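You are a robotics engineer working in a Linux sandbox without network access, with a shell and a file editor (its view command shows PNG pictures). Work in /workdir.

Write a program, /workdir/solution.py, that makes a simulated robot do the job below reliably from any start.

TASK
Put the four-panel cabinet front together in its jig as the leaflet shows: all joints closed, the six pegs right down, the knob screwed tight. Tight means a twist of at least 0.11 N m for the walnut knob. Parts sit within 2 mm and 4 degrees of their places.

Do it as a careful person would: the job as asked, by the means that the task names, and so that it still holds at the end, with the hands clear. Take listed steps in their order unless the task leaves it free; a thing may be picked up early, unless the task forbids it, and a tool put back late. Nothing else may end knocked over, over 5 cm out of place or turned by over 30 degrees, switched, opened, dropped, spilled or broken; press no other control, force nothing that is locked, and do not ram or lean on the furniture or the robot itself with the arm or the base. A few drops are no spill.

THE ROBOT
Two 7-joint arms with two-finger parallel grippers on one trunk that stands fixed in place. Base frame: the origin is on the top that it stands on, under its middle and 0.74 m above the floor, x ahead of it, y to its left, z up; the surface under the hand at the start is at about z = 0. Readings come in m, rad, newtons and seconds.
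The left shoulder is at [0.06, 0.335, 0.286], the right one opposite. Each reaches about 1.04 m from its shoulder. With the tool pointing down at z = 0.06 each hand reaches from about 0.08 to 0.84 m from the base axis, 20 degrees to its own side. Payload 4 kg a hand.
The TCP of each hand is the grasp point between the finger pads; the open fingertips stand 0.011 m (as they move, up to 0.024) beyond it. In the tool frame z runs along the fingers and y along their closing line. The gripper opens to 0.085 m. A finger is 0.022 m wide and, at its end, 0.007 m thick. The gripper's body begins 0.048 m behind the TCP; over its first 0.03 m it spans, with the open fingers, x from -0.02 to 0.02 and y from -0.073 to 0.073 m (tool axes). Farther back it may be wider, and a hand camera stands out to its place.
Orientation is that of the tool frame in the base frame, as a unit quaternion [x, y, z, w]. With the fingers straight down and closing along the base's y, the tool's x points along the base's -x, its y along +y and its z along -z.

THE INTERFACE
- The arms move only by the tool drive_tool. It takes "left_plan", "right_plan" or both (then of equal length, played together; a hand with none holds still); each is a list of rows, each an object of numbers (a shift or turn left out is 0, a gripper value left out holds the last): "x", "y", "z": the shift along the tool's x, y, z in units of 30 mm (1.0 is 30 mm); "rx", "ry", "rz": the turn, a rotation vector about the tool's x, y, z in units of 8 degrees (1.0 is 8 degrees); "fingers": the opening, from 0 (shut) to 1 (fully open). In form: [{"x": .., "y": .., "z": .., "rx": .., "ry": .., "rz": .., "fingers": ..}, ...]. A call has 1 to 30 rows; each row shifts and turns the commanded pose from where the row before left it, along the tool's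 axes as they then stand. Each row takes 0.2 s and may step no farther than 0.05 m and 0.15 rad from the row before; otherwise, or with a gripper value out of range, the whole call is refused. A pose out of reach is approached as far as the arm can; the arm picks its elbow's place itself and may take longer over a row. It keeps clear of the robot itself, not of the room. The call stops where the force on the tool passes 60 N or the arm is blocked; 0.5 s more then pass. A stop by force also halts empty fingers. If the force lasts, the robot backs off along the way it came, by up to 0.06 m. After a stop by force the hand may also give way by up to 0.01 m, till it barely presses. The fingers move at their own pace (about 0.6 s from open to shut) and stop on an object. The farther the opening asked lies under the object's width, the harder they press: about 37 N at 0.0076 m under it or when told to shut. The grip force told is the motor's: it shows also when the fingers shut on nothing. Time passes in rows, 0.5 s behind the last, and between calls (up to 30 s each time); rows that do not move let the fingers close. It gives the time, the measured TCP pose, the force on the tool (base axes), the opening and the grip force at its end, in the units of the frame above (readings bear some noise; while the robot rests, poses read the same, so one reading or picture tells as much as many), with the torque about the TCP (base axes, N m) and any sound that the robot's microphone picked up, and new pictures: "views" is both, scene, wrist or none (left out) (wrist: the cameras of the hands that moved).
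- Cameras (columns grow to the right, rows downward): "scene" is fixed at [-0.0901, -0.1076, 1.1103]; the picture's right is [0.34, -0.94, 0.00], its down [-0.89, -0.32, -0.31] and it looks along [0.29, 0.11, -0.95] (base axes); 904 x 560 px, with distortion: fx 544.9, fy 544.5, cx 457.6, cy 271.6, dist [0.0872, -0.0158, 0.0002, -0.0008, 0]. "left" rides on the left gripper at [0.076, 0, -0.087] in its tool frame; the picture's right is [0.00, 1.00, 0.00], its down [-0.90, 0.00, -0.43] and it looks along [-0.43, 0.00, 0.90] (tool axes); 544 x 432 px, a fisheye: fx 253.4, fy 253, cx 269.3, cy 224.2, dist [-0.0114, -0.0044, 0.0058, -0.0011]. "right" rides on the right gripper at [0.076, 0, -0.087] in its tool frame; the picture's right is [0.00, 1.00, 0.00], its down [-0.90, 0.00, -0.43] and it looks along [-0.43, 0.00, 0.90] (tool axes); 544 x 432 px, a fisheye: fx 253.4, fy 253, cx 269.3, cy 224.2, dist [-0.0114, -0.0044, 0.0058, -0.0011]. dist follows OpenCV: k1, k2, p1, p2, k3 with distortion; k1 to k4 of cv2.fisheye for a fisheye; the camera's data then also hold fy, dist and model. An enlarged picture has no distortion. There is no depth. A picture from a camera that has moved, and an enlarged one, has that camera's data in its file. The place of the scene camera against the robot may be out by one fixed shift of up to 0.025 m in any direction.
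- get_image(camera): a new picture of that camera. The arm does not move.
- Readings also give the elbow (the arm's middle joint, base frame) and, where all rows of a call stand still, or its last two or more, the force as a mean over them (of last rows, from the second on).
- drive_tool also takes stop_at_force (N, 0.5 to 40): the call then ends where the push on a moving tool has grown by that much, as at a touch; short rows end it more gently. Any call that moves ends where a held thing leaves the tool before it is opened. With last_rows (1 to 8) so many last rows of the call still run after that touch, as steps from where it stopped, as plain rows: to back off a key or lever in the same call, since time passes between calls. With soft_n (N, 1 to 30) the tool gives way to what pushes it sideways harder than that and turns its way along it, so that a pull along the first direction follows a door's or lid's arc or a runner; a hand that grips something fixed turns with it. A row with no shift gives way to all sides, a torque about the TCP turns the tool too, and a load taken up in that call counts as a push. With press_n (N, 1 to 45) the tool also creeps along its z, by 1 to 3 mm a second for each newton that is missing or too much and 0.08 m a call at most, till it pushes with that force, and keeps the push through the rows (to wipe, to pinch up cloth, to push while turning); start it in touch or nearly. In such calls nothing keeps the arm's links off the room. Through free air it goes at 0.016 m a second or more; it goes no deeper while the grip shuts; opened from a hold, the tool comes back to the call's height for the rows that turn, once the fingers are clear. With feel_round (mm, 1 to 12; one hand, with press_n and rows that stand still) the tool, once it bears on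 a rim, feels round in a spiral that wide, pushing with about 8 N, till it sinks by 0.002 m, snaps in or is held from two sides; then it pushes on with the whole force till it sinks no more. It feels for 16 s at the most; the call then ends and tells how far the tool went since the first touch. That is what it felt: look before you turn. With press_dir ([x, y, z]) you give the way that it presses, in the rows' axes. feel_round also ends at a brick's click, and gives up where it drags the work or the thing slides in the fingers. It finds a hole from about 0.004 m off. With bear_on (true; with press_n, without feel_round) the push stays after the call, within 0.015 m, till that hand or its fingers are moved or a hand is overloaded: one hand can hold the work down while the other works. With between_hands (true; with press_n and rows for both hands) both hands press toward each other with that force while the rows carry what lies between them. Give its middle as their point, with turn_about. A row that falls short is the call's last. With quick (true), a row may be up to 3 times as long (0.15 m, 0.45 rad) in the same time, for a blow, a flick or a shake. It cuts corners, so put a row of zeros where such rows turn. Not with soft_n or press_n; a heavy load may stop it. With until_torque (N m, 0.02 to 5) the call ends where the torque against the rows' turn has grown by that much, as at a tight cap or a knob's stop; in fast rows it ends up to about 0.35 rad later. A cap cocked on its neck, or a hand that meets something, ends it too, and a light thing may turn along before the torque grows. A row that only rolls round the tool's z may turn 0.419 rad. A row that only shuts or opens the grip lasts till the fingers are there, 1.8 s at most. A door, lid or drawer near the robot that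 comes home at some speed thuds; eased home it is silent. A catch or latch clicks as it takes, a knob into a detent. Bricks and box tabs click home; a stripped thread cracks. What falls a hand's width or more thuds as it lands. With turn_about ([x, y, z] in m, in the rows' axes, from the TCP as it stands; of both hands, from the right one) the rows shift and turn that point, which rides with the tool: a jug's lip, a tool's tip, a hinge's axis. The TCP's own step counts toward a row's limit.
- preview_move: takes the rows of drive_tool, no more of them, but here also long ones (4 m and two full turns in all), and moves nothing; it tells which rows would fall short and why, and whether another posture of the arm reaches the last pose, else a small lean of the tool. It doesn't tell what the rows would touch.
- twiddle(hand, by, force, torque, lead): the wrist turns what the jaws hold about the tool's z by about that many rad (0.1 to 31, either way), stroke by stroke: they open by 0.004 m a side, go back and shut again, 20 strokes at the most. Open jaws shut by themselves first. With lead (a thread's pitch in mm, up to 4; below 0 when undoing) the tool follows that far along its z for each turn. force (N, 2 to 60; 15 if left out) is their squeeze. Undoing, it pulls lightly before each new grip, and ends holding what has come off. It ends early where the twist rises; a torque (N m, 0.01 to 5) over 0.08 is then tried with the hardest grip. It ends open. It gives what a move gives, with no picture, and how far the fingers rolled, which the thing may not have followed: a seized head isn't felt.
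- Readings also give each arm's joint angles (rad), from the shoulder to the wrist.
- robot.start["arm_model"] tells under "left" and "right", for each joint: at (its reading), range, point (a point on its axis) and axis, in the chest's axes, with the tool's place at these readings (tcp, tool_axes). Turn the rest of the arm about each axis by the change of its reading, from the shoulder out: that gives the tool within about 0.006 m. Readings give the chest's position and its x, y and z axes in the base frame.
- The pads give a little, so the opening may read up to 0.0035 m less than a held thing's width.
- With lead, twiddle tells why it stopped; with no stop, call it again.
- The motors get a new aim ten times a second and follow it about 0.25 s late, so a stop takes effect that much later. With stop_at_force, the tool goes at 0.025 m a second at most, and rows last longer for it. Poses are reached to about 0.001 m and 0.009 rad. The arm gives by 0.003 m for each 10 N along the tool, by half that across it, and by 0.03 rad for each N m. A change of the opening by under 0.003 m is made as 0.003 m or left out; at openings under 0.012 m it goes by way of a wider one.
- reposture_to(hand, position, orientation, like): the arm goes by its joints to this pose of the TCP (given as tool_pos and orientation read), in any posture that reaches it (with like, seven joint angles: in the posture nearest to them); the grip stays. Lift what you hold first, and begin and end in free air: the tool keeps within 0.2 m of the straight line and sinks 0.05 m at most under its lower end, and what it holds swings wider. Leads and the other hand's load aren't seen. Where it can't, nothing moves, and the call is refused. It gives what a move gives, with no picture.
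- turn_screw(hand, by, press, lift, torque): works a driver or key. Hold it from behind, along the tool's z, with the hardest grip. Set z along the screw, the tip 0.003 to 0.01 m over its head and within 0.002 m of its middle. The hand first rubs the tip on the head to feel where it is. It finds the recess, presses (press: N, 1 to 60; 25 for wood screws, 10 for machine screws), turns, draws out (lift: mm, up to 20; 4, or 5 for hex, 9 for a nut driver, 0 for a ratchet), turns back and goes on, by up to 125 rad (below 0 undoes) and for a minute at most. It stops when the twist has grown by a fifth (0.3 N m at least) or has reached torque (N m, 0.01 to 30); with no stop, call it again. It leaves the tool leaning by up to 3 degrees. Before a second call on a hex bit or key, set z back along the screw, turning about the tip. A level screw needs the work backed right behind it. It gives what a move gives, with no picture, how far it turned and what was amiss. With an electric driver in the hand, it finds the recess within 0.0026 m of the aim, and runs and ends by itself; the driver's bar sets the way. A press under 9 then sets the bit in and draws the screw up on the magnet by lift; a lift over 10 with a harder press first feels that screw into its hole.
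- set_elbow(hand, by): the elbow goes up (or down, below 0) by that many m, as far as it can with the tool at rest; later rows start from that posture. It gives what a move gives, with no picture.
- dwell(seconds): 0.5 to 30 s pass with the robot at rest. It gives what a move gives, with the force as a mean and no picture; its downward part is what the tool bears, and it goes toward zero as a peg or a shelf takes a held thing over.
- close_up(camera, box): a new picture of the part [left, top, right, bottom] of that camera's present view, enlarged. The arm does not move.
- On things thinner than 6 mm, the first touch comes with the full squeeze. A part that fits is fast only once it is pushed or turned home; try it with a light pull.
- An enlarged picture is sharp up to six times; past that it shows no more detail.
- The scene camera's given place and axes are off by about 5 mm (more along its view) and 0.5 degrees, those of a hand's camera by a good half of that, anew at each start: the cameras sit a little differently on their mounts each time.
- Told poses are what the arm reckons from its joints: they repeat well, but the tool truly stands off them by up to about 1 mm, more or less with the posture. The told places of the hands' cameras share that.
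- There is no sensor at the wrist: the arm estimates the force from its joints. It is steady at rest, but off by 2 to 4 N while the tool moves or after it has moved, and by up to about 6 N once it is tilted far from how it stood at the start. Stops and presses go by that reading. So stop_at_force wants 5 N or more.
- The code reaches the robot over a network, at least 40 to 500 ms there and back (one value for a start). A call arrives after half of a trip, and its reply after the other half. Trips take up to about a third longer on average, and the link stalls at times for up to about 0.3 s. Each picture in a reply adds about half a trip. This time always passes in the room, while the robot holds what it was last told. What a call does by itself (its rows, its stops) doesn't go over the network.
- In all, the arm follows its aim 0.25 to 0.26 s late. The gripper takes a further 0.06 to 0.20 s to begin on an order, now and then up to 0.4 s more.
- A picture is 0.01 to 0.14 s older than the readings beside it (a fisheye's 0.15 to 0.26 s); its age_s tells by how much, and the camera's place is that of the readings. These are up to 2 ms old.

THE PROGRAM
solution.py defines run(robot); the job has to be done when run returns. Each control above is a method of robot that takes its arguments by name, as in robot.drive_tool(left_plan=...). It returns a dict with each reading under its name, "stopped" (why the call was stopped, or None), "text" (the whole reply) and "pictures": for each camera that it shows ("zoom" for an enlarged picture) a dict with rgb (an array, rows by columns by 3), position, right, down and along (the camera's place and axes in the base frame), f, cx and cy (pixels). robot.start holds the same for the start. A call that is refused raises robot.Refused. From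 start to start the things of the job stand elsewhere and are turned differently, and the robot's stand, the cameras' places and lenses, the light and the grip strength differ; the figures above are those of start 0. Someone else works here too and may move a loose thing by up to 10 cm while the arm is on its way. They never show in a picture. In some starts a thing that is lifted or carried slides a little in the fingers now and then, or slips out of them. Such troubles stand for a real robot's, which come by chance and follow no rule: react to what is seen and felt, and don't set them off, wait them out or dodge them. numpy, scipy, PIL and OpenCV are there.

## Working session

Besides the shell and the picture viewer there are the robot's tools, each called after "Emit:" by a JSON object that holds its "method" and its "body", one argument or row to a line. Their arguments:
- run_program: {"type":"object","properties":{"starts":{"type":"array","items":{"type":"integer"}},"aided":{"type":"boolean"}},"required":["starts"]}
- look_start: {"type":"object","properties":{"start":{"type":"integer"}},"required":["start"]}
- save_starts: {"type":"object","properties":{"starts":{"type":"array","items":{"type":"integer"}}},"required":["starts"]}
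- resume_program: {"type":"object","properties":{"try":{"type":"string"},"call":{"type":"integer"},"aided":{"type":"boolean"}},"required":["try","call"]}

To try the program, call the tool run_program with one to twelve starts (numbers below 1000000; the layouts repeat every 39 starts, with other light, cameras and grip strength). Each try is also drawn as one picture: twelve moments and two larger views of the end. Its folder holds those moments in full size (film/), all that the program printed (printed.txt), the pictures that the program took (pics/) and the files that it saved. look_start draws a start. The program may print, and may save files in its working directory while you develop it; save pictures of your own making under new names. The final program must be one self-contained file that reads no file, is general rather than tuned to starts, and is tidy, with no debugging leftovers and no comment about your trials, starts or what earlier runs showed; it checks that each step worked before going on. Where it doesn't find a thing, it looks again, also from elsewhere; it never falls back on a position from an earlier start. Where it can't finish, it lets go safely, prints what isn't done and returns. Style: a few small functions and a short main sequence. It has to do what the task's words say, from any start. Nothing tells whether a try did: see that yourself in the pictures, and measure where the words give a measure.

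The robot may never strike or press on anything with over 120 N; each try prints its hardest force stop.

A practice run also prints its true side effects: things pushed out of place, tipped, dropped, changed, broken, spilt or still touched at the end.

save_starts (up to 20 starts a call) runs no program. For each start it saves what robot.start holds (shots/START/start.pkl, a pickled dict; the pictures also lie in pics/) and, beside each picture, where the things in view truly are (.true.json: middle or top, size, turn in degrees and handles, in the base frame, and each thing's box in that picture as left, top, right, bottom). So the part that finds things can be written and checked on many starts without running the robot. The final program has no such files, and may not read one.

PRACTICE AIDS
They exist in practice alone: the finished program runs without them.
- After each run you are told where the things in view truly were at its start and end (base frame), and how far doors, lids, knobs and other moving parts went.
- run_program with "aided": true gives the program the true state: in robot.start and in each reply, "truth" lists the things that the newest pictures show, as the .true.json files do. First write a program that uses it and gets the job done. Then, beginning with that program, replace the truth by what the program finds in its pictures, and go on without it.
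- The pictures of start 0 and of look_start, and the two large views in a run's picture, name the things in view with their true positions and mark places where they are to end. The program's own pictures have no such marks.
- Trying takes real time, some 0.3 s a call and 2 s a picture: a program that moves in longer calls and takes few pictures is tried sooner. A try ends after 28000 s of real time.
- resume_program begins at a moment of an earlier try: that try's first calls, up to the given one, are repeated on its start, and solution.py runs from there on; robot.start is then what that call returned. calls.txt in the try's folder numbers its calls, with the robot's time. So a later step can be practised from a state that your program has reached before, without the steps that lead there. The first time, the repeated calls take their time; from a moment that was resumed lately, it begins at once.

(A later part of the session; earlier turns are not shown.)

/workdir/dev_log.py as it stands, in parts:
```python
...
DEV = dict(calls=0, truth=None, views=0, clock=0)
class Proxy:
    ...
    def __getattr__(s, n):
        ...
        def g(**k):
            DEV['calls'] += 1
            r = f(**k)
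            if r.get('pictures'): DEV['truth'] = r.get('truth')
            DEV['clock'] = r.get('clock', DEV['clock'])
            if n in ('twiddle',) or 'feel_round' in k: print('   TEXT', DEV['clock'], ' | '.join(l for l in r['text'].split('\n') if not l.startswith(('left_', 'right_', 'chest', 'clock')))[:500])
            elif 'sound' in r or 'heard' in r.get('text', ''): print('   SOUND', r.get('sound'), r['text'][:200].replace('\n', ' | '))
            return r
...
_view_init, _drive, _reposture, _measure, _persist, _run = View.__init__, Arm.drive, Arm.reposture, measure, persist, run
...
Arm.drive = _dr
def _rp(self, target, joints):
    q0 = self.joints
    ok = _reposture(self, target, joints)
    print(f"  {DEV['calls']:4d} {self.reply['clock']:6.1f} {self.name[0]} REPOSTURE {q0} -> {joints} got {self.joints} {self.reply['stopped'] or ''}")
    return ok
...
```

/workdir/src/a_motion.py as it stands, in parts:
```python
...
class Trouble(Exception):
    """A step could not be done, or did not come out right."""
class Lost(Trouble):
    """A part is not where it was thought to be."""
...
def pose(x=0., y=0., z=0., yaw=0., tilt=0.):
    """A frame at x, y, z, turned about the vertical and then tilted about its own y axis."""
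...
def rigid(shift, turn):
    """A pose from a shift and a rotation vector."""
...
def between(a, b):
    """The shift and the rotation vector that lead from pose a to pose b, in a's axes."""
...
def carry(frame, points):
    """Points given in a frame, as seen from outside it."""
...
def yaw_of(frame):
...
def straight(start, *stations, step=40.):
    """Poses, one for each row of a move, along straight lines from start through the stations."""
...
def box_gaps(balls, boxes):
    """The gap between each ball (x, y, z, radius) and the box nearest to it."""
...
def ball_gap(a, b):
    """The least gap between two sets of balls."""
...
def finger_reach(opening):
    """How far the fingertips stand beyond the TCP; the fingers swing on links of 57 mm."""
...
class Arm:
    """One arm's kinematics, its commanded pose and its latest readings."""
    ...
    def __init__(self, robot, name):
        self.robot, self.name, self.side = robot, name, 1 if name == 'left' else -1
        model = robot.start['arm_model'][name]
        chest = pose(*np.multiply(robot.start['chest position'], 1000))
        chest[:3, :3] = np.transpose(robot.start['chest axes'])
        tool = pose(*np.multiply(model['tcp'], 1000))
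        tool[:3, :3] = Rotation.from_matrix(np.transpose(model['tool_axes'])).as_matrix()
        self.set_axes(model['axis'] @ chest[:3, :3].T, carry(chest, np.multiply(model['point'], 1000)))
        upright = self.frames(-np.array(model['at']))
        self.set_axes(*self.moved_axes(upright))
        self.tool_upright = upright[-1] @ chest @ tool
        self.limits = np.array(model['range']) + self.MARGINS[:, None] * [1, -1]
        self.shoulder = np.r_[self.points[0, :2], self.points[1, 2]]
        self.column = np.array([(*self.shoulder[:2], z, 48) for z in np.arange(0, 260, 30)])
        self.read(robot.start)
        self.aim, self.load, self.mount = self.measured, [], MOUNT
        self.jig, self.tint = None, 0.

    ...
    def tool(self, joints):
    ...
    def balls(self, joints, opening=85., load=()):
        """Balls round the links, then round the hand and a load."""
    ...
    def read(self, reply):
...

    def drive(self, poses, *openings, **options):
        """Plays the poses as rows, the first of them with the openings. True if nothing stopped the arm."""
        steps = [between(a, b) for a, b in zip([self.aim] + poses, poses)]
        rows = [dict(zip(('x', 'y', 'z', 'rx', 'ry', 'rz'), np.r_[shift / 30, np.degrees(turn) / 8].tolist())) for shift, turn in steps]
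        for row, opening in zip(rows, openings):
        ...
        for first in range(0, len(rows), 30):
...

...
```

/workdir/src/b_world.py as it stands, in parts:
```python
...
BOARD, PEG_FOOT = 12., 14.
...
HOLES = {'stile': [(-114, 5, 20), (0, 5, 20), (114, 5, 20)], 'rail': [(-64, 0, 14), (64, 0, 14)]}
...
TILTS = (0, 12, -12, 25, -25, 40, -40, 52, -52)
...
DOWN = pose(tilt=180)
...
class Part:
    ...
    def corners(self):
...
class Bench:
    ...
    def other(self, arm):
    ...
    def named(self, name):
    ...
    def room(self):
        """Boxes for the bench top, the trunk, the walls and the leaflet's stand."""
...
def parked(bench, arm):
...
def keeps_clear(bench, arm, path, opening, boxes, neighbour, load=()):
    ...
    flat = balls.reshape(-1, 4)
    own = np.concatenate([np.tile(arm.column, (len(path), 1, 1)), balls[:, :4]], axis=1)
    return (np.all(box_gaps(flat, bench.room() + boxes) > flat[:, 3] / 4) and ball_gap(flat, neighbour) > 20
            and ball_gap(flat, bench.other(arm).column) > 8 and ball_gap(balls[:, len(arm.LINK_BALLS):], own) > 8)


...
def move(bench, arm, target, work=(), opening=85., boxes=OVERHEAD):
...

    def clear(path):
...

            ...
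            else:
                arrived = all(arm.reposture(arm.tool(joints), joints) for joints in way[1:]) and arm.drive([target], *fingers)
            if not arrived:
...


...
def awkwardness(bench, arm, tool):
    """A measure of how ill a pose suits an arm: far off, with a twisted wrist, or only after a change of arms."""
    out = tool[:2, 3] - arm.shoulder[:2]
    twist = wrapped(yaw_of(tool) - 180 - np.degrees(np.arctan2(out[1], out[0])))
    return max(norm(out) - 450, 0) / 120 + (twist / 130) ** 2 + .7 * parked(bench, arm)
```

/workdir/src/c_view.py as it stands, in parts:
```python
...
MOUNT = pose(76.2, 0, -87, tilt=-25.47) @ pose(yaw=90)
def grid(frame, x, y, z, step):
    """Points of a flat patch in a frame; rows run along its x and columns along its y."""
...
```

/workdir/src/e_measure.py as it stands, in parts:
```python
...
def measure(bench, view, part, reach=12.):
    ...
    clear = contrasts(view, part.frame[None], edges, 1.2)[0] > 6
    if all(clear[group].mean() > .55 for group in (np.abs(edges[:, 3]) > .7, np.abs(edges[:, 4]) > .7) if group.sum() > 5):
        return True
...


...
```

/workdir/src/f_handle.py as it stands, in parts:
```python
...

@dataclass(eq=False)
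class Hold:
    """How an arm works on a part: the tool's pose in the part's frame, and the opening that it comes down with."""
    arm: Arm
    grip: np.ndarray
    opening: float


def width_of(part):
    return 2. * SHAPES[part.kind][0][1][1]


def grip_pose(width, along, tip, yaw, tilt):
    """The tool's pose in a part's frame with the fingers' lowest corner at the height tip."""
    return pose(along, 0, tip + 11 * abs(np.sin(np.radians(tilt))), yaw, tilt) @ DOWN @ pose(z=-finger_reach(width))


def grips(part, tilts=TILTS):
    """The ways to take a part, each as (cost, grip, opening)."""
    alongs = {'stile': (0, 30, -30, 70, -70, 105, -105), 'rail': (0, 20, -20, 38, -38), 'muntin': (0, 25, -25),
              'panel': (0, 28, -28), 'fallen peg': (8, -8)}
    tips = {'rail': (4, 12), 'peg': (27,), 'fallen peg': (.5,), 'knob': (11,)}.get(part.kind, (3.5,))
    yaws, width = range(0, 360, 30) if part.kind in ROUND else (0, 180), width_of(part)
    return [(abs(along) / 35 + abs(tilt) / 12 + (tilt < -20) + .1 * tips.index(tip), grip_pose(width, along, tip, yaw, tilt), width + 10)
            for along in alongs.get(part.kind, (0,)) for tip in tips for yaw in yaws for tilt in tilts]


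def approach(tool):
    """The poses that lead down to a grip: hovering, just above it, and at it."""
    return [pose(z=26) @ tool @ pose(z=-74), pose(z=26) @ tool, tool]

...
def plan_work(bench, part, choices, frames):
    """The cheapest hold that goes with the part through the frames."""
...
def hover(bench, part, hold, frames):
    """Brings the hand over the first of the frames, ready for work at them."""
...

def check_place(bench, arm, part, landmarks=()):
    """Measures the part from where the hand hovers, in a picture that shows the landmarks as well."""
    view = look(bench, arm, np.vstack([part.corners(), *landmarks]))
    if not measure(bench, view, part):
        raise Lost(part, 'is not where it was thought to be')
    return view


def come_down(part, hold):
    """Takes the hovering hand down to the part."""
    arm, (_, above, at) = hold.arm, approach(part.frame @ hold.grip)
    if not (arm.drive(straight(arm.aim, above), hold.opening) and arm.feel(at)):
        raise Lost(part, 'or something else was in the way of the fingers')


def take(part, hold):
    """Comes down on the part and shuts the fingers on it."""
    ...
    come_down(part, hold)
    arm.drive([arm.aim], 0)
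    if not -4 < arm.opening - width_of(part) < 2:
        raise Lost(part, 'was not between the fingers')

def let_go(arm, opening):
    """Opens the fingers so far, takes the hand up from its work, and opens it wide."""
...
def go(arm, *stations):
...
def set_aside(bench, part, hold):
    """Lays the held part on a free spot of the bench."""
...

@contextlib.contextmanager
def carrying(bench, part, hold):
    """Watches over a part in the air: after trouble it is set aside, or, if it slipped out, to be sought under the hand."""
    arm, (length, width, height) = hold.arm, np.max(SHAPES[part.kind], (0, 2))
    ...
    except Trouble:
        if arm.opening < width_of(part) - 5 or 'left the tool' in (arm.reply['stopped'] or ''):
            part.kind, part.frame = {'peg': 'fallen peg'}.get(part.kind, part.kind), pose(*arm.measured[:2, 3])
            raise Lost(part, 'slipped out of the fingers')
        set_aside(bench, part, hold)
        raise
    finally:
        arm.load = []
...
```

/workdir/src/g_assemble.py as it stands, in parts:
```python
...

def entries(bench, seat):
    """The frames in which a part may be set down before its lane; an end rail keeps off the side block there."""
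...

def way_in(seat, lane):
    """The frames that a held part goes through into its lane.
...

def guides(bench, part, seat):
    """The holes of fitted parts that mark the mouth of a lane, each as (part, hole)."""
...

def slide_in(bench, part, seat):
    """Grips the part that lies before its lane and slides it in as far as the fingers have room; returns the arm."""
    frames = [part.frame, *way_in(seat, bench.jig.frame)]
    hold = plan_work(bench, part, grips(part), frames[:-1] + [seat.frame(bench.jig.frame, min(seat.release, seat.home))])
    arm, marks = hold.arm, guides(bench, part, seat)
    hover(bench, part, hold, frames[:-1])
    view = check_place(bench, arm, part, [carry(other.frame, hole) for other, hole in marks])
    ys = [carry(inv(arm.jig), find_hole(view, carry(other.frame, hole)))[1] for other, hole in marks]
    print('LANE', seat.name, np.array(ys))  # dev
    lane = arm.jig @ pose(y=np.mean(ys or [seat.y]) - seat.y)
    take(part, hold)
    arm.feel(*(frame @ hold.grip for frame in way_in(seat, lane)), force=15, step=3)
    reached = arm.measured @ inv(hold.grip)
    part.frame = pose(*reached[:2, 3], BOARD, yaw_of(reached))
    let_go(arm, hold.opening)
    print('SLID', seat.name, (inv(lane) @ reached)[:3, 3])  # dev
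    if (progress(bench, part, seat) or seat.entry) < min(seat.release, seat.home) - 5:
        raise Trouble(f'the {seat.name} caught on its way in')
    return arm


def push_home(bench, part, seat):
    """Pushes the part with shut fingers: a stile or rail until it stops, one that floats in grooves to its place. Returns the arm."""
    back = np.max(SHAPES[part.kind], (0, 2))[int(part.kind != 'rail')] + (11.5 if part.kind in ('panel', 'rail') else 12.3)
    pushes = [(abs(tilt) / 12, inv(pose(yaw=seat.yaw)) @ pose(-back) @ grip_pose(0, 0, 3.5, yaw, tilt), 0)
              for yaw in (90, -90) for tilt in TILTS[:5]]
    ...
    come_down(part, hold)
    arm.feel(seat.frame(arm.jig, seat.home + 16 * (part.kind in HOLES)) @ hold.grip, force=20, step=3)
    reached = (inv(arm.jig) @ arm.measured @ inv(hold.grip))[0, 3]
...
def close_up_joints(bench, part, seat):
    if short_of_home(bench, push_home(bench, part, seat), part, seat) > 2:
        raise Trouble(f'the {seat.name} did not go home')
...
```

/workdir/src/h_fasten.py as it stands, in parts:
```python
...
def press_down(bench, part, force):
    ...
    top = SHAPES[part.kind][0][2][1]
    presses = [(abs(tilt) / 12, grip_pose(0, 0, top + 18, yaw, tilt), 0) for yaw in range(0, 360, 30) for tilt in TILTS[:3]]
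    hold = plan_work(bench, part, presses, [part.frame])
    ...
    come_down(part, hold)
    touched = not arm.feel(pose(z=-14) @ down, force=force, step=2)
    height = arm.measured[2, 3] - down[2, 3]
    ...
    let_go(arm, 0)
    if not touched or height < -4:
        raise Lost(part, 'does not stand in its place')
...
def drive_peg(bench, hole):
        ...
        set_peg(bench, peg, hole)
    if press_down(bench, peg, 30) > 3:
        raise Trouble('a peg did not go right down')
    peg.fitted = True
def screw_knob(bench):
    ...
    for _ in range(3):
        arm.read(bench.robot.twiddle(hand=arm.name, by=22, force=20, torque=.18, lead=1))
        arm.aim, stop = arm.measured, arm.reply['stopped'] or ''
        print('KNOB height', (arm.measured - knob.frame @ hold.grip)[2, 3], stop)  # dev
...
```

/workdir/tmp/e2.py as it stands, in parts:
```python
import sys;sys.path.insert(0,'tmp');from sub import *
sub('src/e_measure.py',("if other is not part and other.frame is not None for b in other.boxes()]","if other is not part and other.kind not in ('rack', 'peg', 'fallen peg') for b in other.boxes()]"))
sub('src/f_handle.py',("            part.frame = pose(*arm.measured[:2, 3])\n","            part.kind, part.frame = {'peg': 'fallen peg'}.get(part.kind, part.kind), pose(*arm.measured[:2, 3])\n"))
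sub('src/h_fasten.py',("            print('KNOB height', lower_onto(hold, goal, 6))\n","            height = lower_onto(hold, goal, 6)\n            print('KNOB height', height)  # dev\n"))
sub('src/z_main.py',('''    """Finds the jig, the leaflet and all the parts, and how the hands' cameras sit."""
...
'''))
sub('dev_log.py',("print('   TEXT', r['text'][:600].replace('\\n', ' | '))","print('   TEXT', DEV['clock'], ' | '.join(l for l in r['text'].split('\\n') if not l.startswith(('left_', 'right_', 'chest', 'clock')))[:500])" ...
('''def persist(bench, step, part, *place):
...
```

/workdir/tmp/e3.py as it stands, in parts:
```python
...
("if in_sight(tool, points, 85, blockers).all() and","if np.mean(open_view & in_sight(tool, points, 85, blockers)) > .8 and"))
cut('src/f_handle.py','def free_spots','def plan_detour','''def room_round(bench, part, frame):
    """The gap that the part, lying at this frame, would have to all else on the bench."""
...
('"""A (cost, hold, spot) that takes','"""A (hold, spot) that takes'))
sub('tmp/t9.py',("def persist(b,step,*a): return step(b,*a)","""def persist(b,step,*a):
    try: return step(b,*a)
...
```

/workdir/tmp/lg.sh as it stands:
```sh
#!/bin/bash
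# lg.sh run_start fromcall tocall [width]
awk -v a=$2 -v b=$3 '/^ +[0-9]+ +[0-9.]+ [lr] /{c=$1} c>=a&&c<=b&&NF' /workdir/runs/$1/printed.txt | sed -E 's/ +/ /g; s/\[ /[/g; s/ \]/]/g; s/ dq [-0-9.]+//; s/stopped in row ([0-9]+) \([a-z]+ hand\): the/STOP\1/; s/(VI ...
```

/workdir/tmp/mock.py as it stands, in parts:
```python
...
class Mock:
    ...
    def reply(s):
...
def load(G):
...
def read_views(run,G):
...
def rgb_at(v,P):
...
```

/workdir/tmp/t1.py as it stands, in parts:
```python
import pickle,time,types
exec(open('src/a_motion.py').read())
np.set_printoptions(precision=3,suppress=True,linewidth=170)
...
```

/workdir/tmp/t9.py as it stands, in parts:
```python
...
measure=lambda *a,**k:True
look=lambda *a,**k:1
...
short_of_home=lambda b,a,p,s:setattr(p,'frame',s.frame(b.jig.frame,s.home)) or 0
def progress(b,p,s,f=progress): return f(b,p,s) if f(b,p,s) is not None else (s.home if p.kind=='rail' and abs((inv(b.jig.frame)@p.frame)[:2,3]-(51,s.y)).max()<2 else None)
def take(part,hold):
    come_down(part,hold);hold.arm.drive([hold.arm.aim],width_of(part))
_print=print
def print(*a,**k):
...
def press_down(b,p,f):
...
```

```bash
cd /workdir && tmp/lg.sh 013_start22 318 350 165; grep -h "TOP\|PEG h\|FOUND" runs/013_start*/printed.txt | awk '{printf "%s; ", $0}' | sed -E 's/(\.[0-9])[0-9]+/\1/g; s/ +/ /g'; echo; tmp/lg.sh 013_start22 170 176 165
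```

```text
 318 718.3 l move park n31 to [380. 560. 400.] err [-7.4 1.3 0.2] [-5. -4. 6.] w 84.7 F [1.4 -0.6 -3.1] 
 319 721.1 r move travel n10 to [470.9 -407.9 158.9] err [0. -0.47 3.45] [-2. -0. 0.] w 85.1 F [-0.8 0. 0.3] 
 VIEW 62 check_place
 MEASURE v62 peg True moved [0.05 -0.7] 0.0 jig [158.55 -210.56] 93.9 | draw peg off [-1.05 0.37] -180.0 z [0.008, 0.05] tilt 0
 321 723.1 r come_down take n 2 to [470.9 -408.6 84.9] err [-0.35 -0.67 3.25] [2. 4. -2.] w 18.5 F [-1.2 1.1 -0.4] 
 322 725.1 r feel come_down n 6 to [470.9 -408.6 58.9] err [0.15 -1.07 3.45] [2. 4. -2.] w 18.5 F [-1.6 0.7 0.2] 
 323 726.4 r take bring n 1 to [470.9 -408.6 58.9] err [0.15 -1.07 3.75] [2. 4. -2.] w 7.9 F [-1.6 0.7 0.3] 
 324 728.2 r go bring n 5 to [470.9 -408.6 158.9] err [0.05 -0.27 3.95] [2. 4. -2.] w 7.9 F [-0.8 2.1 -1.4] 
 325 729.5 r move travel n 3 to [416.5 -312.1 164.9] err [0.2 -0.33 3.75] [2. 2. 2.] w 7.9 F [-1.7 -0.2 -1.7] 
 VIEW 63 bring_over
FOUND [-1. -0.1 0.]
 327 731.4 r go lower_ont n 3 to [415.5 -312.2 90.9] err [-0.1 0.17 3.25] [4. 2. 2.] w 7.9 F [-1.2 -0.1 -0.5] 
 328 735.9 r feel lower_ont n19 to [415.5 -312.2 63.9] err [0.5 -0.53 4.75] [4. 2. 2.] w 7.9 F [-2. 0.7 2.1] 
PEG height 3.7548509528686935
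 329 738.2 r let_go set_peg n 4 to [415.5 -312.2 163.9] err [0.3 -0.23 4.05] [0. -2. 4.] w 84.7 F [-1.4 1.2 -0.5] 
 330 739.1 r move travel n 1 to [415.5 -312.2 197.6] err [0.4 -0.83 4.47] [-0. -4. 4.] w 84.7 F [-0.4 0.1 -0.9] 
 VIEW 64 press_down
 332 741.2 r come_down press_dow n 2 to [415.5 -312.2 123.6] err [0.1 -0.43 3.97] [2. 2. 2.] w 0.0 F [-1.1 1.2 -0.8] 
 333 743.2 r feel come_down n 6 to [415.5 -312.2 97.6] err [0.6 -0.43 3.37] [2. 4. 4.] w 0.0 F [-0.5 0.5 -1.8] 
 334 747.7 r feel press_dow n17 to [415.5 -312.2 65.6] err [3.6 0.67 14.17] [-0. -8. 4.] w 0.0 F [-2. 0.3 0.6] STOP17 force on the tool change
TOP peg 0.17182679972803783
 335 749.8 r let_go press_dow n 4 to [418.5 -311.5 179.8] err [-0.61 -0.3 -0.4] [-2. -0. -2.] w 84.7 F [-2. 0.7 -1.9] 
STEP drive_peg call 335 clock 749.8
 336 751.5 r move travel n 4 to [473.5 -442.8 158.9] err [-0.14 -0.67 -1.05] [2. -0. -4.] w 84.7 F [-0.4 1.2 -1.1] 
 VIEW 65 check_place
 MEASURE v65 peg True moved [0.05 -0.7] 0.0 jig [161.13 -245.46] 93.9 | draw peg off [-0.41 0.47] -180.0 z [0.008, 0.05] tilt 0
 338 753.6 r come_down take n 2 to [473.6 -443.5 84.9] err [-0.69 -0.07 -0.65] [-0. -0. -2.] w 18.5 F [-1.7 2.4 -1.6] 
 339 755.7 r feel come_down n 6 to [473.6 -443.5 58.9] err [-0.79 -0.47 -0.75] [-0. -0. -2.] w 18.5 F [-0.7 -0.3 -0.7] 
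 340 757.1 r take bring n 1 to [473.6 -443.5 58.9] err [-0.69 -0.67 -0.45] [-0. -0. -2.] w 7.9 F [-0.9 -0.3 -0.6] 
 341 758.8 r go bring n 5 to [473.6 -443.5 158.9] err [-0.29 0.13 0.05] [-0. -0. -2.] w 7.9 F [-0.8 1.3 -1.9] 
 342 761.4 r move travel n 8 to [416.7 -198.1 164.9] err [-0.79 -0.03 0.15] [1. -2. 0.] w 7.9 F [-2. -0.9 0.] 
 VIEW 66 bring_over
FOUND [-0.7 -0.1 0.]
 344 763.2 r go lower_ont n 3 to [416. -198.2 90.9] err [-0.29 -0.33 -0.75] [1. 2. 0.] w 7.9 F [-1.8 0.7 0.4] 
 345 767.7 r feel lower_ont n19 to [416. -198.2 63.9] err [0.11 -0.23 0.45] [1. 2. 0.] w 7.9 F [-1.7 0.3 0.8] 
PEG height -0.5451490471313036
 346 770.0 r let_go set_peg n 4 to [416. -198.2 163.9] err [-0.19 -0.13 0.45] [-2. -1. -2.] w 85.1 F [-1.8 1.4 -1.7] 
 347 771.0 r move travel n 1 to [416. -198.2 197.6] err [0.61 -0.03 0.67] [1. -4. -2.] w 85.1 F [-1.2 -0.1 -0.8] 
 VIEW 67 press_down
 349 772.5 r come_down press_dow n 2 to [416. -198.2 123.6] err [-0.19 -0.03 -0.73] [-2. 6. -2.] w 0.0 F [-2.4 1.1 -0.3] 
 350 774.4 r feel come_down n 6 to [416. -198.2 97.6] err [-0.29 -0.33 0.27] [-1. 4. -4.] w 0.0 F [-0.7 1.9 0.9] 
FOUND [-0.7 -1.1 0. ]; PEG height 2.8; TOP peg -0.3; FOUND [-1.3 -1.6 0. ]; PEG height 1.4; TOP peg -0.3; FOUND [ 0.0 -0.7 0. ]; PEG height 0.3; TOP peg -0.3; FOUND [-1.1 0.5 0. ]; PEG height 0.5; TOP peg 0.3; FOUND [-1.3 -0.5 0. ]; PEG height 0.3; TOP peg 0.1; FOUND [-0.7 -0.8 0. ]; PEG height -0.7; TOP peg 0.4; FOUND [1.8 0.2 0. ]; PEG height 0.3; TOP peg 0.3; FOUND [1.2 0.6 0. ]; PEG height 2.2; TOP peg 0.1; FOUND [-1.1 -0.1 0. ]; PEG height 10.0; PEG height -2.1; TOP peg -2.3; FOUND [-0.5 -0.9 -0. ]; TOP knob -0.6; FOUND [-1. -0.1 0. ]; PEG height 3.7; TOP peg 0.1; FOUND [-0.7 -0.1 0. ]; PEG height -0.5; TOP peg -0.4; FOUND [-0.5 0.6 0. ]; PEG height 2.7; TOP peg 0.0; FOUND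 [-1.3 0.2 0. ]; PEG height -0.4; TOP peg -0.3; FOUND [-0.8 -0.1 0. ]; PEG height 2.7; TOP peg -0.1; 
 170 376.7 l move travel n26 to [247.2 -255.4 136.] err [-1.86 -0.28 0.83] [-1. 1. -2.] w 85.1 F [1.9 0. -0.6] 
 VIEW 43 check_place
 MEASURE v43 panel True moved [2.5 -1.5] -0.2 jig [-62.5 -58.5] 89.8 | raised panel off [0.66 -0.92] 179.8 z [0.012, 0.031] tilt 0
LANE panel [-3.98 -114.93]
 172 378.4 l come_down take n 2 to [249.7 -256.9 62.] err [-2.26 -0.38 1.53] [-3. 3. 6.] w 62.5 F [-0.2 -0.1 -0.7] 
 173 380.3 l feel come_down n 6 to [249.7 -256.9 36.] err [-1.96 0.02 0.83] [0. 3. -3.] w 62.5 F [0. -1.6 -0.2] 
 174 382.0 l take slide_in n 1 to [249.7 -256.9 36.] err [-1.86 -0.08 1.93] [0. 3. -3.] w 52.8 F [1.2 -0.8 2.8] 
 175 385.7 l feel slide_in n38 to [360.2 -257.7 36.] err [-83.16 0.7 1.73] [-0. 6. -9.] w 52.8 F [-1.5 0.1 -0.2] STOP15 force on the tool changed
 176 387.9 l let_go slide_in n 4 to [277.4 -257. 137.7] err [-0.52 -0.7 -0.1] [-3. -3. 10.] w 85.1 F [-0.1 -0.3 -1.6] 
SLID panel [-35.3 -56.17 13.73]
the panel caught on its way in; trying again
 VIEW 44 check_place
 MEASURE v44 panel True moved [-0.79 0.35] 0.6 jig [-36.09 -58.27] 90.1 | raised panel off [0.07 0.35] -179.8 z [0.012, 0.031] tilt 0
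LANE panel [-0.98 -114.47]
```

```bash
cd /workdir && cat > tmp/t16.py <<'EOF'
import sys;sys.path.insert(0,'tmp');from mock import *
load(globals())
ims=[]
for a in sys.argv[1:]:
    run,n,y=a.split(':');v=read_views(run,globals())[int(n)]
    P=grid(v.armjig,(10,60),(float(y)-55,float(y)+55),32,.125)
    im=rgb_at(v,P)
    for x in (30,52): cv2.line(im,(0,int((x-10)*8)),(30,int((x-10)*8)),(0,0,255),1);cv2.line(im,(850,int((x-10)*8)),(880,int((x-10)*8)),(0,0,255),1)
    ims.append(im)
cv2.imwrite('tmp/a.jpg',np.vstack(ims))
EOF
python3 tmp/t16.py 013_start16:51:-57 013_start30:56:-57; tmp/lg.sh 013_start16 232 246 150
```

```text
 233 496.5 l move travel n34 to [261.9 -255.5 139.3] err [-2.15 0.28 1.48] [-6. -6. -3.] w 85.1 F [0.3 0.4 0.8] 
 VIEW 50 check_place
 MEASURE v50 muntin True moved [-0.88 -1.3] 0.2 jig [-50.89 -58.3] 90.2 | muntin bar off [-0.93 0.21] -179.4 z [0.012, 0.032] tilt 0
LANE muntin [1.41 -113.43]
 235 497.9 l come_down take n 2 to [261.1 -256.8 65.3] err [-1.97 -0.11 0.78] [-1. -1. -4.] w 31.8 F [-1.6 0.5 0.2] 
 236 499.7 l feel come_down n 6 to [261.1 -256.8 39.3] err [-1.27 0.29 1.58] [-4. -1. -4.] w 31.8 F [0.2 1. -1.7] 
 237 500.9 l take slide_in n 1 to [261.1 -256.8 39.3] err [-1.17 0.19 2.28] [-4. -1. -4.] w 21.5 F [0.2 1.3 -1.4] 
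 238 506.9 l feel slide_in n27 to [325.9 -254.1 39.3] err [-1.14 0.03 2.58] [-1. -4. -3.] w 21.5 F [-1.8 0.8 -2.] 
 239 509.2 l let_go slide_in n 4 to [325.9 -254.1 139.3] err [-2.44 0.23 2.18] [-1. 1. -3.] w 85.1 F [0.1 0.4 -0.6] 
SLID muntin [12.98 -57. 14.58]
 240 510.1 l move travel n 1 to [296.6 -255.3 139.1] err [-2.12 0.99 2.07] [-1. -1. 0.] w 85.1 F [-0.2 1.3 0.4] 
 241 511.1 l come_down push_home n 2 to [296.6 -255.3 65.1] err [-1.82 -0.41 2.47] [-0. -0. 0.] w 0.0 F [-0.1 -0.4 -1.1] 
 242 512.9 l feel come_down n 6 to [296.6 -255.3 39.1] err [-1.62 0.09 1.27] [-0. 3. 0.] w 0.0 F [0.1 -0.4 0.3] 
 243 516.1 l feel push_home n12 to [329.6 -255.1 39.1] err [-1.25 -0.3 1.97] [-0. 3. 0.] w 0.0 F [0.5 -0.6 -1.3] 
PUSH muntin reached -1.32
 244 517.7 l push_home close_up_ n 5 to [359.3 -255.1 139.1] err [-1.52 1.03 2.57] [-6. 3. -3.] w 85.1 F [-2.1 -0.6 -1.4] 
 VIEW 51 short_of_home
REAR muntin 42.1 -3.82 36
 TRUE muntin bar [0.352, -0.254, 0.022] -91.0 x-home -0.7
the muntin did not go home; trying again
```

View /workdir/tmp/a.jpg

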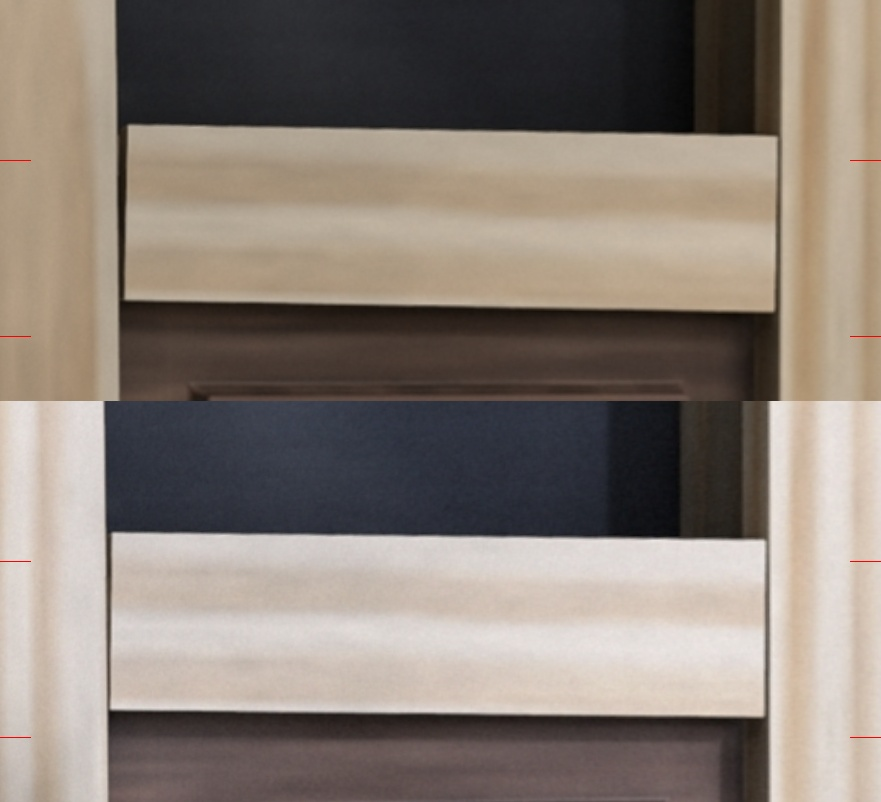

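```bash
cd /workdir && cat > tmp/t17.py <<'EOF'
import sys;sys.path.insert(0,'tmp');from mock import *
load(globals())
for run in ('013_start16','013_start30','013_start0'):
    V=read_views(run,globals())
    D=np.array([carry(inv(v.tool),np.multiply(v.picture['position'],1000)) for v in V])
    d=np.linalg.norm(D-np.median(D,0),axis=1)
    print(run,np.median(D,0),np.sort(d)[::-1][:8],[(V[i].n,V[i].tag[5:16],V[i].picture.get('age_s')) for i in np.argsort(-d)[:5]])
    for v in V:
        if run=='013_start16' and v.n in(50,51,52) : print(v.n,v.arm.name,D[v.n],v.picture.get('age_s'),between(MOUNT,inv(v.tool)@v.camera),v.tool.round(3)[:3])
print({k:(x if k!='rgb' else 0) for k,x in v.picture.items()})
EOF
python3 tmp/t17.py; grep -A3 "VIEW 52" runs/013_start16/printed.txt | cut -c1-150
```

```text
013_start16 [ 76.51  -0.27 -86.93] [1.83 1.79 1.76 1.66 1.65 1.62 1.6  1.57] [(61, 'check_place', 0.196), (62, 'short_of_ho', 0.208), (21, 'look_at/sti', 0.211), (0, 'un', 0.196), (50, 'check_place', 0.2)]
50 left [ 74.89   0.02 -87.08] 0.2 (array([ 1.39, -2.12,  1.79]), array([-0.  , -0.  , -0.01])) [[   0.     -1.      0.01  259.8 ]
 [  -1.     -0.     -0.01 -255.2 ]
 [   0.01   -0.01   -1.    140.8 ]]
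51 left [ 75.2    0.06 -87.68] 0.216 (array([ 1.39, -2.12,  1.79]), array([-0.  , -0.  , -0.01])) [[   0.     -1.     -0.    357.8 ]
 [  -1.     -0.     -0.01 -254.1 ]
 [   0.01    0.     -1.    141.7 ]]
52 right [ 77.2    0.65 -86.8 ] 0.215 (array([ 2.46,  2.63, -2.82]), array([0.  , 0.  , 0.01])) [[   0.     1.     0.   361.3]
 [   1.     0.     0.  -254.6]
 [   0.     0.    -1.   138.8]]
013_start30 [ 76.87  -0.36 -86.97] [2.81 2.73 2.2  2.2  2.13 2.05 1.99 1.88] [(24, 'look_at/is_', 0.151), (22, 'look_at/sti', 0.158), (14, 'looks/calib', 0.18), (38, 'look_at/is_', 0.167), (21, 'look_at/sti', 0.174)]
013_start0 [ 76.98  -0.02 -87.18] [2.64 2.59 2.52 2.47 2.42 2.38 2.27 2.14] [(38, 'check_place', 0.241), (41, 'check_place', 0.22), (0, 'un', 0.236), (27, 'check_place', 0.232), (58, 'check_place', 0.219)]
{'position': array([ 0.54, -0.19,  0.25]), 'right': array([-0.03, -1.  , -0.  ]), 'down': array([-0.9 ,  0.03,  0.43]), 'along': array([-0.43,  0.01, -0.9 ]), 'f': 2029.4, 'cx': 315.1, 'cy': 519.5, 'age_s': 0.173, 'rgb': 0}
  VIEW 52 call 253 look/short_of_home/short_of_home/close_up_joints/install/persist/persist
REAR muntin 58.4 1.5 36
   TRUE muntin bar [0.353, -0.255, 0.022] -90.0 x-home 0.3
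STEP install call 253 clock 539.9 panel 57
```

```bash
cd /workdir && cat > tmp/t17.py <<'EOF'
import sys;sys.path.insert(0,'tmp');from mock import *
load(globals())
for run in ('013_start16','013_start30','013_start0'):
  for name in('left','right'):
    V=[v for v in read_views(run,globals()) if v.arm.name==name]
    A=np.vstack([np.c_[v.tool[:3,:3],np.eye(3)] for v in V]);y=np.concatenate([np.multiply(v.picture['position'],1000)-v.tool[:3,3] for v in V])
    x=np.linalg.lstsq(A,y,rcond=None)[0];r=(y-A@x).reshape(-1,3)
    R=[]
    for v in V:
        C=np.eye(4);C[:3,:3]=np.c_[v.picture['right'],v.picture['down'],v.picture['along']];C[:3,:3]=Rotation.from_matrix(C[:3,:3]).as_matrix()
        R.append(between(v.tool@MOUNT,C)[1]*1000)
    print(run,name,x,'res',r.std(0),np.abs(r).max(),'rot',np.mean(R,0),np.std(R,0))
print(V[5].picture['position']*1000,V[5].picture['right']*1000)
EOF
python3 tmp/t17.py
```

```text
013_start16 left [ 76.39   0.05 -73.08  -0.01   1.4   14.15] res [0.22 0.25 0.2 ] 0.5215281647758729 rot [0.15 0.73 0.38] [1.47 1.76 0.91]
013_start16 right [ 76.27   0.05 -86.57   0.35   0.66   0.26] res [0.25 0.26 0.23] 0.8522298044487968 rot [-0.86  0.43  0.89] [1.61 1.52 1.  ]
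013_start30 left [ 76.37  -0.03 -85.89   1.38   0.67   1.35] res [0.31 0.41 0.46] 1.2919178366719848 rot [-0.67 -0.45 -0.65] [1.97 1.59 1.49]
013_start30 right [ 76.47   0.07 -85.59   0.77   0.11   1.06] res [0.25 0.35 0.39] 1.1953810130643916 rot [-0.59 -0.61 -0.29] [1.41 1.48 1.39]
013_start0 left [ 76.44   0.05 -77.14   1.81   0.34  10.32] res [0.29 0.25 0.4 ] 1.3727060560859172 rot [0.09 0.5  0.47] [1.9  1.41 1.21]
013_start0 right [ 76.47   0.07 -86.77   0.84  -0.21   0.03] res [0.38 0.42 0.42] 1.396426716464859 rot [-1.08  0.61  1.06] [1.93 1.77 1.75]
[349.9  79.9 219.6] [-708.5 -705.7    0.4]
```

```bash
cd /workdir && cp -r src tmp/src_013 && cat > tmp/e1.py <<'EOF'
import sys;sys.path.insert(0,'tmp');from sub import *
A='src/a_motion.py'
sub(A,("self.jig, self.tint = None, 0.","self.jig, self.tint, self.mishaps = None, 0., []"))
cut(A,"    def drive(self",None,'''    def order(self, control, **arguments):
        """Gives the robot an order and takes in its readings. True if nothing stopped the arm."""
        try:
            self.read(getattr(self.robot, control)(**arguments))
        except self.robot.Refused as refusal:
            raise Trouble(f'the {self.name} arm refused an order: {refusal}')
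        if self.reply['stopped']:
            self.aim = self.measured
        return not self.reply['stopped']

    def drive(self, poses, *openings, **options):
        """Plays the poses as rows, the first of them with the openings. True if nothing stopped the arm."""
        steps = [between(a, b) for a, b in zip([self.aim] + poses, poses)]
        rows = [dict(zip(('x', 'y', 'z', 'rx', 'ry', 'rz'), np.r_[shift / 30, np.degrees(turn) / 8].tolist())) for shift, turn in steps]
        for row, opening in zip(rows, openings):
            row['fingers'] = float(np.clip(opening / 85, 0, 1))
        if not all(self.order('drive_tool', **{self.name + '_plan': rows[i:i + 30]}, **options) for i in range(0, len(rows), 30)):
            return False
        # Rows are steps, so errors of the aim add up; where the hand ends in free air, its reading corrects them.
        shift, turn = between(poses[-1], self.measured)
        share = 0 if options else 1 if norm(shift) > 1.5 or norm(turn) > .012 else .4
        self.aim = poses[-1] @ rigid(share * shift, share * turn)
        return True

    def set_fingers(self, opening):
        self.order('drive_tool', **{self.name + '_plan': [{'fingers': float(opening / 85)}]})

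    def feel(self, *stations, force=12, step=5.):
        """Goes slowly through the stations; False if something pushed back harder than the force before the end."""
        return self.drive(straight(self.aim, *stations, step=step), stop_at_force=force)

    def reposture(self, joints, splits=2):
        """Goes by the joints into a posture, in halves if the robot finds no way at one go."""
        target = self.tool(joints)
        try:
            arrived = self.order('reposture_to', hand=self.name, position=(target[:3, 3] / 1000).tolist(), like=joints.tolist(),
                                 orientation=Rotation.from_matrix(target[:3, :3]).as_quat().tolist())
        except Trouble:
            if not splits:
                raise
            return self.reposture((self.joints + joints) / 2, splits - 1) and self.reposture(joints, splits - 1)
        self.aim = self.measured
        return arrived
''')
B='src/b_world.py'
sub(B,("arm.reposture(arm.tool(joints), joints)","arm.reposture(joints)"),
 ('''    own = np.concatenate([np.tile(arm.column, (len(path), 1, 1)), balls[:, :4]], axis=1)
    return (np.all(box_gaps(flat, bench.room() + boxes) > flat[:, 3] / 4) and ball_gap(flat, neighbour) > 20
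            and ball_gap(flat, bench.other(arm).column) > 8 and ball_gap(balls[:, len(arm.LINK_BALLS):], own) > 8)
''','''    hand = balls[:, len(arm.LINK_BALLS):]
    guarded = hand + [0, 0, 0, 18] * (hand[..., 3:] > 10)
    return (np.all(box_gaps(flat, bench.room() + boxes) > flat[:, 3] / 4) and ball_gap(flat, neighbour) > 20
            and ball_gap(flat, bench.other(arm).column) > 8 and ball_gap(hand, balls[:, :4]) > 8
            and ball_gap(guarded, np.vstack([arm.column for arm in bench.arms])) > 8)
'''),
 ('''"""A measure of how ill a pose suits an arm: far off, with a twisted wrist, or only after a change of arms."""''',
  '''"""A measure of how ill a pose suits an arm: far off, with a twisted wrist, only after a change of arms, or failed before."""'''),
 ('''    return max(norm(out) - 450, 0) / 120 + (twist / 130) ** 2 + .7 * parked(bench, arm)''',
  '''    failures = sum(np.all(np.abs(tool - failed) < [.1, .1, .1, 10]) for failed in arm.mishaps)
    return max(norm(out) - 450, 0) / 120 + (twist / 130) ** 2 + .7 * parked(bench, arm) + 10 * failures'''))
E='src/e_measure.py'
sub(E,("    if all(clear[group].mean() > .55 for group in (np.abs(edges[:, 3]) > .7, np.abs(edges[:, 4]) > .7) if group.sum() > 5):",
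"    groups = np.abs(edges[:, 3]) > .7, np.abs(edges[:, 4]) > .7\n    if clear.mean() > .55 and all(clear[group].mean() > .55 for group in groups if group.sum() > 5):"))
F='src/f_handle.py'
sub(F,('''    if not (arm.drive(straight(arm.aim, above), hold.opening) and arm.feel(at)):
        raise Lost(part, 'or something else was in the way of the fingers')
''','''    if not (arm.drive(straight(arm.aim, above), hold.opening) and norm(between(above, arm.measured)[0]) < 6 and arm.feel(at)):
        arm.mishaps.append(at)
        raise Lost(part, 'or something else was in the way of the fingers')
'''),
("    arm.drive([arm.aim], 0)\n","    arm.set_fingers(0)\n"),
('''@contextlib.contextmanager
def carrying''','''def check_held(part, arm):
    """A part that has slipped out of the fingers is to be sought under the hand."""
    if arm.opening < width_of(part) - 5 or 'left the tool' in (arm.reply['stopped'] or ''):
        part.kind, part.frame = {'peg': 'fallen peg'}.get(part.kind, part.kind), pose(*arm.measured[:2, 3])
        raise Lost(part, 'slipped out of the fingers')


@contextlib.contextmanager
def carrying'''),
('''"""Watches over a part in the air: after trouble it is set aside, or, if it slipped out, to be sought under the hand."""''','''"""Watches over a part in the air, and sets it aside after trouble."""'''),
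('''        if arm.opening < width_of(part) - 5 or 'left the tool' in (arm.reply['stopped'] or ''):
            part.kind, part.frame = {'peg': 'fallen peg'}.get(part.kind, part.kind), pose(*arm.measured[:2, 3])
            raise Lost(part, 'slipped out of the fingers')
        set_aside(bench, part, hold)
        raise
''','''        check_held(part, arm)
        with contextlib.suppress(Trouble):
            set_aside(bench, part, hold)
        check_held(part, arm)
        raise
'''))
G='src/g_assemble.py'
cut(G,"@dataclass","def entries",'''@dataclass
class Seat:
    """A part's lane in the jig, and the x at which it is set down, to which the fingers slide and then push it, and of its home."""
    name: str
    y: float
    yaw: float
    entry: float
    release: float
    push: float
    home: float

    def frame(self, jig, x, aside=0., turn=0.):
        return jig @ pose(x, self.y + aside, BOARD, self.yaw + turn)


# Parts that have a stop are pushed towards a point beyond it. Muntins and outer panels float in their grooves.
SEATS = [Seat('plain stile', 0, 90, 70, 92, 126, 110),
         *(Seat(name, y, yaw, 12, 51, 57, 41) for name, y, yaw in (('middle rail', 0, 0), ('end rail', 114, 180), ('end rail', -114, 0))),
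         *(Seat(name, y, 90, *stages) for name, *stages in (('panel', -65, 48, 89, 73), ('muntin', -50, 14, 41.5, 41), ('panel', -65, -16, 8.5, 9))
           for y in (57, -57)),
         Seat('knob stile', 0, -90, -60, -50, -12, -28)]

# Parts that fill their gaps go in askew, as (x, aside, turn): one corner first, then along that side of the gap
# until the other corner is in as well. A panel first eases the middle rail aside with its inner corner.
ASKEW = {'plain stile': ((78, -3, 0), (85.5, -3, -2.5), (85.5, 3, -2.5), (91, 2.5, 0)),
         'muntin': ((-30, 0, 0), (-28, -2, -4), (-22.5, -2, -4), (-22.5, 3, -4), (-17.5, 2, -1)),
         'panel': ((-66, 2, 6), (-60, 2, 6), (-60, -5, 6), (-66, -2, 3), (-66, -2, -6), (-60, -2, -6), (-60, 5, -6), (-55, 1, 0))}


''')
cut(G,"def way_in","def progress",'''def way_in(seat, jig):
    """The frames that a held part goes through into its lane."""
    stations, out = ((seat.entry + 3, 0, 0), *ASKEW.get(seat.name, ()), (seat.release, 0, 0)), np.sign(seat.y) or 1
    return [seat.frame(jig, x, aside * out, turn * out) for x, aside, turn in stations]


''')
cut(G,"def guides","def push_home",'''def slide_in(bench, part, seat):
    """Grips the part that lies before its lane and slides it in as far as the fingers have room; returns the arm."""
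    frames = [part.frame, *way_in(seat, bench.jig.frame)[:-1]]
    hold = plan_work(bench, part, grips(part), frames + [seat.frame(bench.jig.frame, min(seat.release, seat.home))])
    arm = hold.arm
    hover(bench, part, hold, frames)
    check_place(bench, arm, part)
    take(part, hold)
    *mouth, release = (frame @ hold.grip for frame in way_in(seat, arm.jig))
    if part.kind in HOLES:
        arm.feel(*mouth, release, force=15, step=3)
    elif arm.feel(*mouth, force=15, step=3):
        # Only when it lies loose on the board is its tongue level with the grooves.
        arm.set_fingers(arm.opening + 4)
        arm.feel(release, force=15, step=5)
    reached = arm.measured @ inv(hold.grip)
    part.frame = pose(*reached[:2, 3], BOARD, yaw_of(reached))
    let_go(arm, hold.opening)
    print('SLID', seat.name, (inv(arm.jig) @ reached)[:3, 3])  # dev
    if (progress(bench, part, seat) or seat.entry) < min(seat.release, seat.home) - 5:
        raise Trouble(f'the {seat.name} caught on its way in')
    return arm


''')
sub(G,('"""Pushes the part with shut fingers: a stile or rail until it stops, one that floats in grooves to its place. Returns the arm."""','"""Pushes the part along its lane with shut fingers; returns the arm."""'),
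 ("seat.home + 16 * (part.kind in HOLES)","seat.push"),("part, seat) > 2:","part, seat) > 3.5:"))
H='src/h_fasten.py'
sub(H,('''grip_pose(0, 0, top + 18, yaw, tilt), 0) for yaw in range(0, 360, 30) for tilt in TILTS[:3]]''','''pose(z=top + 18, yaw=yaw, tilt=tilt) @ DOWN @ pose(z=-finger_reach(0)), 0)
               for yaw in range(0, 360, 30) for tilt in TILTS[:3]]'''),
("touched = not arm.feel(pose(z=-14) @ down, force=force, step=2)","arm.feel(pose(z=-14) @ down, force=force, step=2)"),
("if not touched or height < -4:","if height < -4:"),
('''    if press_down(bench, peg, 30) > 3:
''','''    if press_down(bench, peg, 15) > 3:
        close_up_joints(bench, bench.named('knob stile'), SEATS[-1])
'''),
('''        arm.read(bench.robot.twiddle(hand=arm.name, by=22, force=20, torque=.18, lead=1))
''','''        arm.order('twiddle', hand=arm.name, by=22, force=20, torque=.18, lead=1)
'''))
sub(F,('''def check_place(bench, arm, part, landmarks=()):
    """Measures the part from where the hand hovers, in a picture that shows the landmarks as well."""
    view = look(bench, arm, np.vstack([part.corners(), *landmarks]))
    if not measure(bench, view, part):
        raise Lost(part, 'is not where it was thought to be')
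    return view
''','''def check_place(bench, arm, part):
    """Measures the part from where the hand hovers."""
    if not measure(bench, look(bench, arm, part.corners()), part):
        raise Lost(part, 'is not where it was thought to be')
'''))
sub('dev_log.py',('''def _rp(self, target, joints):
    q0 = self.joints
    ok = _reposture(self, target, joints)''','''_sf = Arm.set_fingers
def _sfl(self, opening):
    _sf(self, opening)
    sh, tu = between(self.aim, self.measured)
    print(f"  {DEV['calls']:4d} {self.reply['clock']:6.1f} {self.name[0]} fingers {opening:.1f} err {self.aim[:3, :3] @ sh} w {self.opening:.1f} F {self.force.round(1)} {(self.reply['stopped'] or '')[:60]}")
Arm.set_fingers = _sfl
def _rp(self, joints, *a):
    q0 = self.joints
    ok = _reposture(self, joints, *a)'''),
("            elif 'sound' in r or","            elif n == 'drive_tool' and ('short' in r.get('text', '') or 'reach' in r.get('text', '')): print('   SHORT', ' | '.join(l for l in r['text'].split('\\n') if not l.startswith(('left_', 'right_', 'chest', 'clock')))[:400])\n            elif 'sound' in r or"))
sub('tmp/t9.py',("come_down(part,hold);hold.arm.drive([hold.arm.aim],width_of(part))","come_down(part,hold);hold.arm.set_fingers(width_of(part))"))
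EOF
python3 tmp/e1.py && ./mk.sh dev_log.py && (python3 tmp/t9.py $(seq 0 19) > tmp/m1.txt 2>&1 & python3 tmp/t9.py $(seq 20 38) > tmp/m2.txt 2>&1; wait; cat tmp/m1.txt tmp/m2.txt)
```

```text
1517 solution.py
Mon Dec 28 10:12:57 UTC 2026
0 [313.  50.] clock 878 calls 330 rep 0 0 detours [] cpu 6.1
1 [313.   0.] clock 883 calls 330 rep 1 5 detours [] cpu 6.3
2 [ 313. -100.] clock 916 calls 332 rep 3 20 detours [] cpu 6.0
3 [313. 100.] clock 889 calls 330 rep 3 23 detours [] cpu 6.0
4 [ 313. -100.] clock 899 calls 328 rep 2 13 detours [] cpu 6.9
5 [313.   0.] clock 894 calls 327 rep 2 19 detours [] cpu 5.9
6 [313.   0.] clock 914 calls 332 rep 4 38 detours [] cpu 7.4
7 [313.   0.] clock 882 calls 329 rep 4 35 detours [] cpu 6.6
8 [313. 100.] clock 880 calls 327 rep 4 22 detours [] cpu 6.7
9 [ 313. -100.] clock 884 calls 329 rep 1 11 detours [] cpu 6.2
  nudged to [622.53 423.15]
10 [313.   0.] clock 921 calls 339 rep 2 12 detours ['rail'] cpu 7.5
11 [313. 100.] clock 869 calls 329 rep 3 15 detours [] cpu 6.1
12 [313. 100.] clock 897 calls 331 rep 2 13 detours [] cpu 8.0
13 [313.   0.] clock 920 calls 335 rep 5 43 detours [] cpu 6.4
14 [313.   0.] clock 890 calls 332 rep 3 22 detours [] cpu 6.8
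15 [313. -50.] clock 905 calls 328 rep 4 36 detours [] cpu 6.1
16 [ 313. -200.] clock 1037 calls 352 rep 12 109 detours [] cpu 8.1
17 [313. 100.] clock 906 calls 333 rep 5 30 detours [] cpu 6.4
  nudged to [ 167.77 -309.27]
18 [313.   0.] clock 917 calls 336 rep 2 14 detours ['panel'] cpu 10.0
19 [313. 100.] clock 893 calls 331 rep 3 19 detours [] cpu 5.3
20 [ 313. -100.] clock 883 calls 325 rep 3 27 detours [] cpu 6.5
21 [313.   0.] clock 892 calls 332 rep 2 12 detours [] cpu 6.8
22 [ 313. -200.] clock 974 calls 339 rep 6 58 detours [] cpu 7.0
23 [313.   0.] clock 927 calls 330 rep 7 78 detours [] cpu 7.2
24 [313.   0.] clock 974 calls 341 rep 8 104 detours ['panel'] cpu 9.6
25 [313.   0.] clock 897 calls 330 rep 1 10 detours [] cpu 7.1
26 [313.   0.] clock 896 calls 332 rep 2 12 detours [] cpu 7.0
27 [313.   0.] clock 894 calls 329 rep 1 10 detours [] cpu 6.4
28 [313.   0.] clock 906 calls 327 rep 1 10 detours [] cpu 6.2
29 [313. 100.] clock 896 calls 332 rep 3 22 detours [] cpu 5.0
  nudged to [ 168.09 -320.37]
30 [313.   0.] clock 910 calls 336 rep 4 38 detours ['panel'] cpu 9.2
31 [313. 100.] clock 900 calls 332 rep 3 19 detours [] cpu 6.3
  nudged to [ 225.36 -298.27]
32 [313. -50.] clock 906 calls 337 rep 3 16 detours ['panel'] cpu 8.7
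33 [313.   0.] clock 904 calls 330 rep 3 27 detours [] cpu 6.7
34 [313. -50.] clock 879 calls 328 rep 2 18 detours [] cpu 6.3
35 [313.  50.] clock 902 calls 334 rep 5 39 detours [] cpu 6.8
  nudged to [ 155.49 -309.12]
36 [313.   0.] clock 891 calls 332 rep 0 0 detours ['panel'] cpu 10.6
37 [313.   0.] clock 914 calls 334 rep 3 24 detours [] cpu 6.7
38 [313.   0.] clock 901 calls 330 rep 4 39 detours [] cpu 5.2
```

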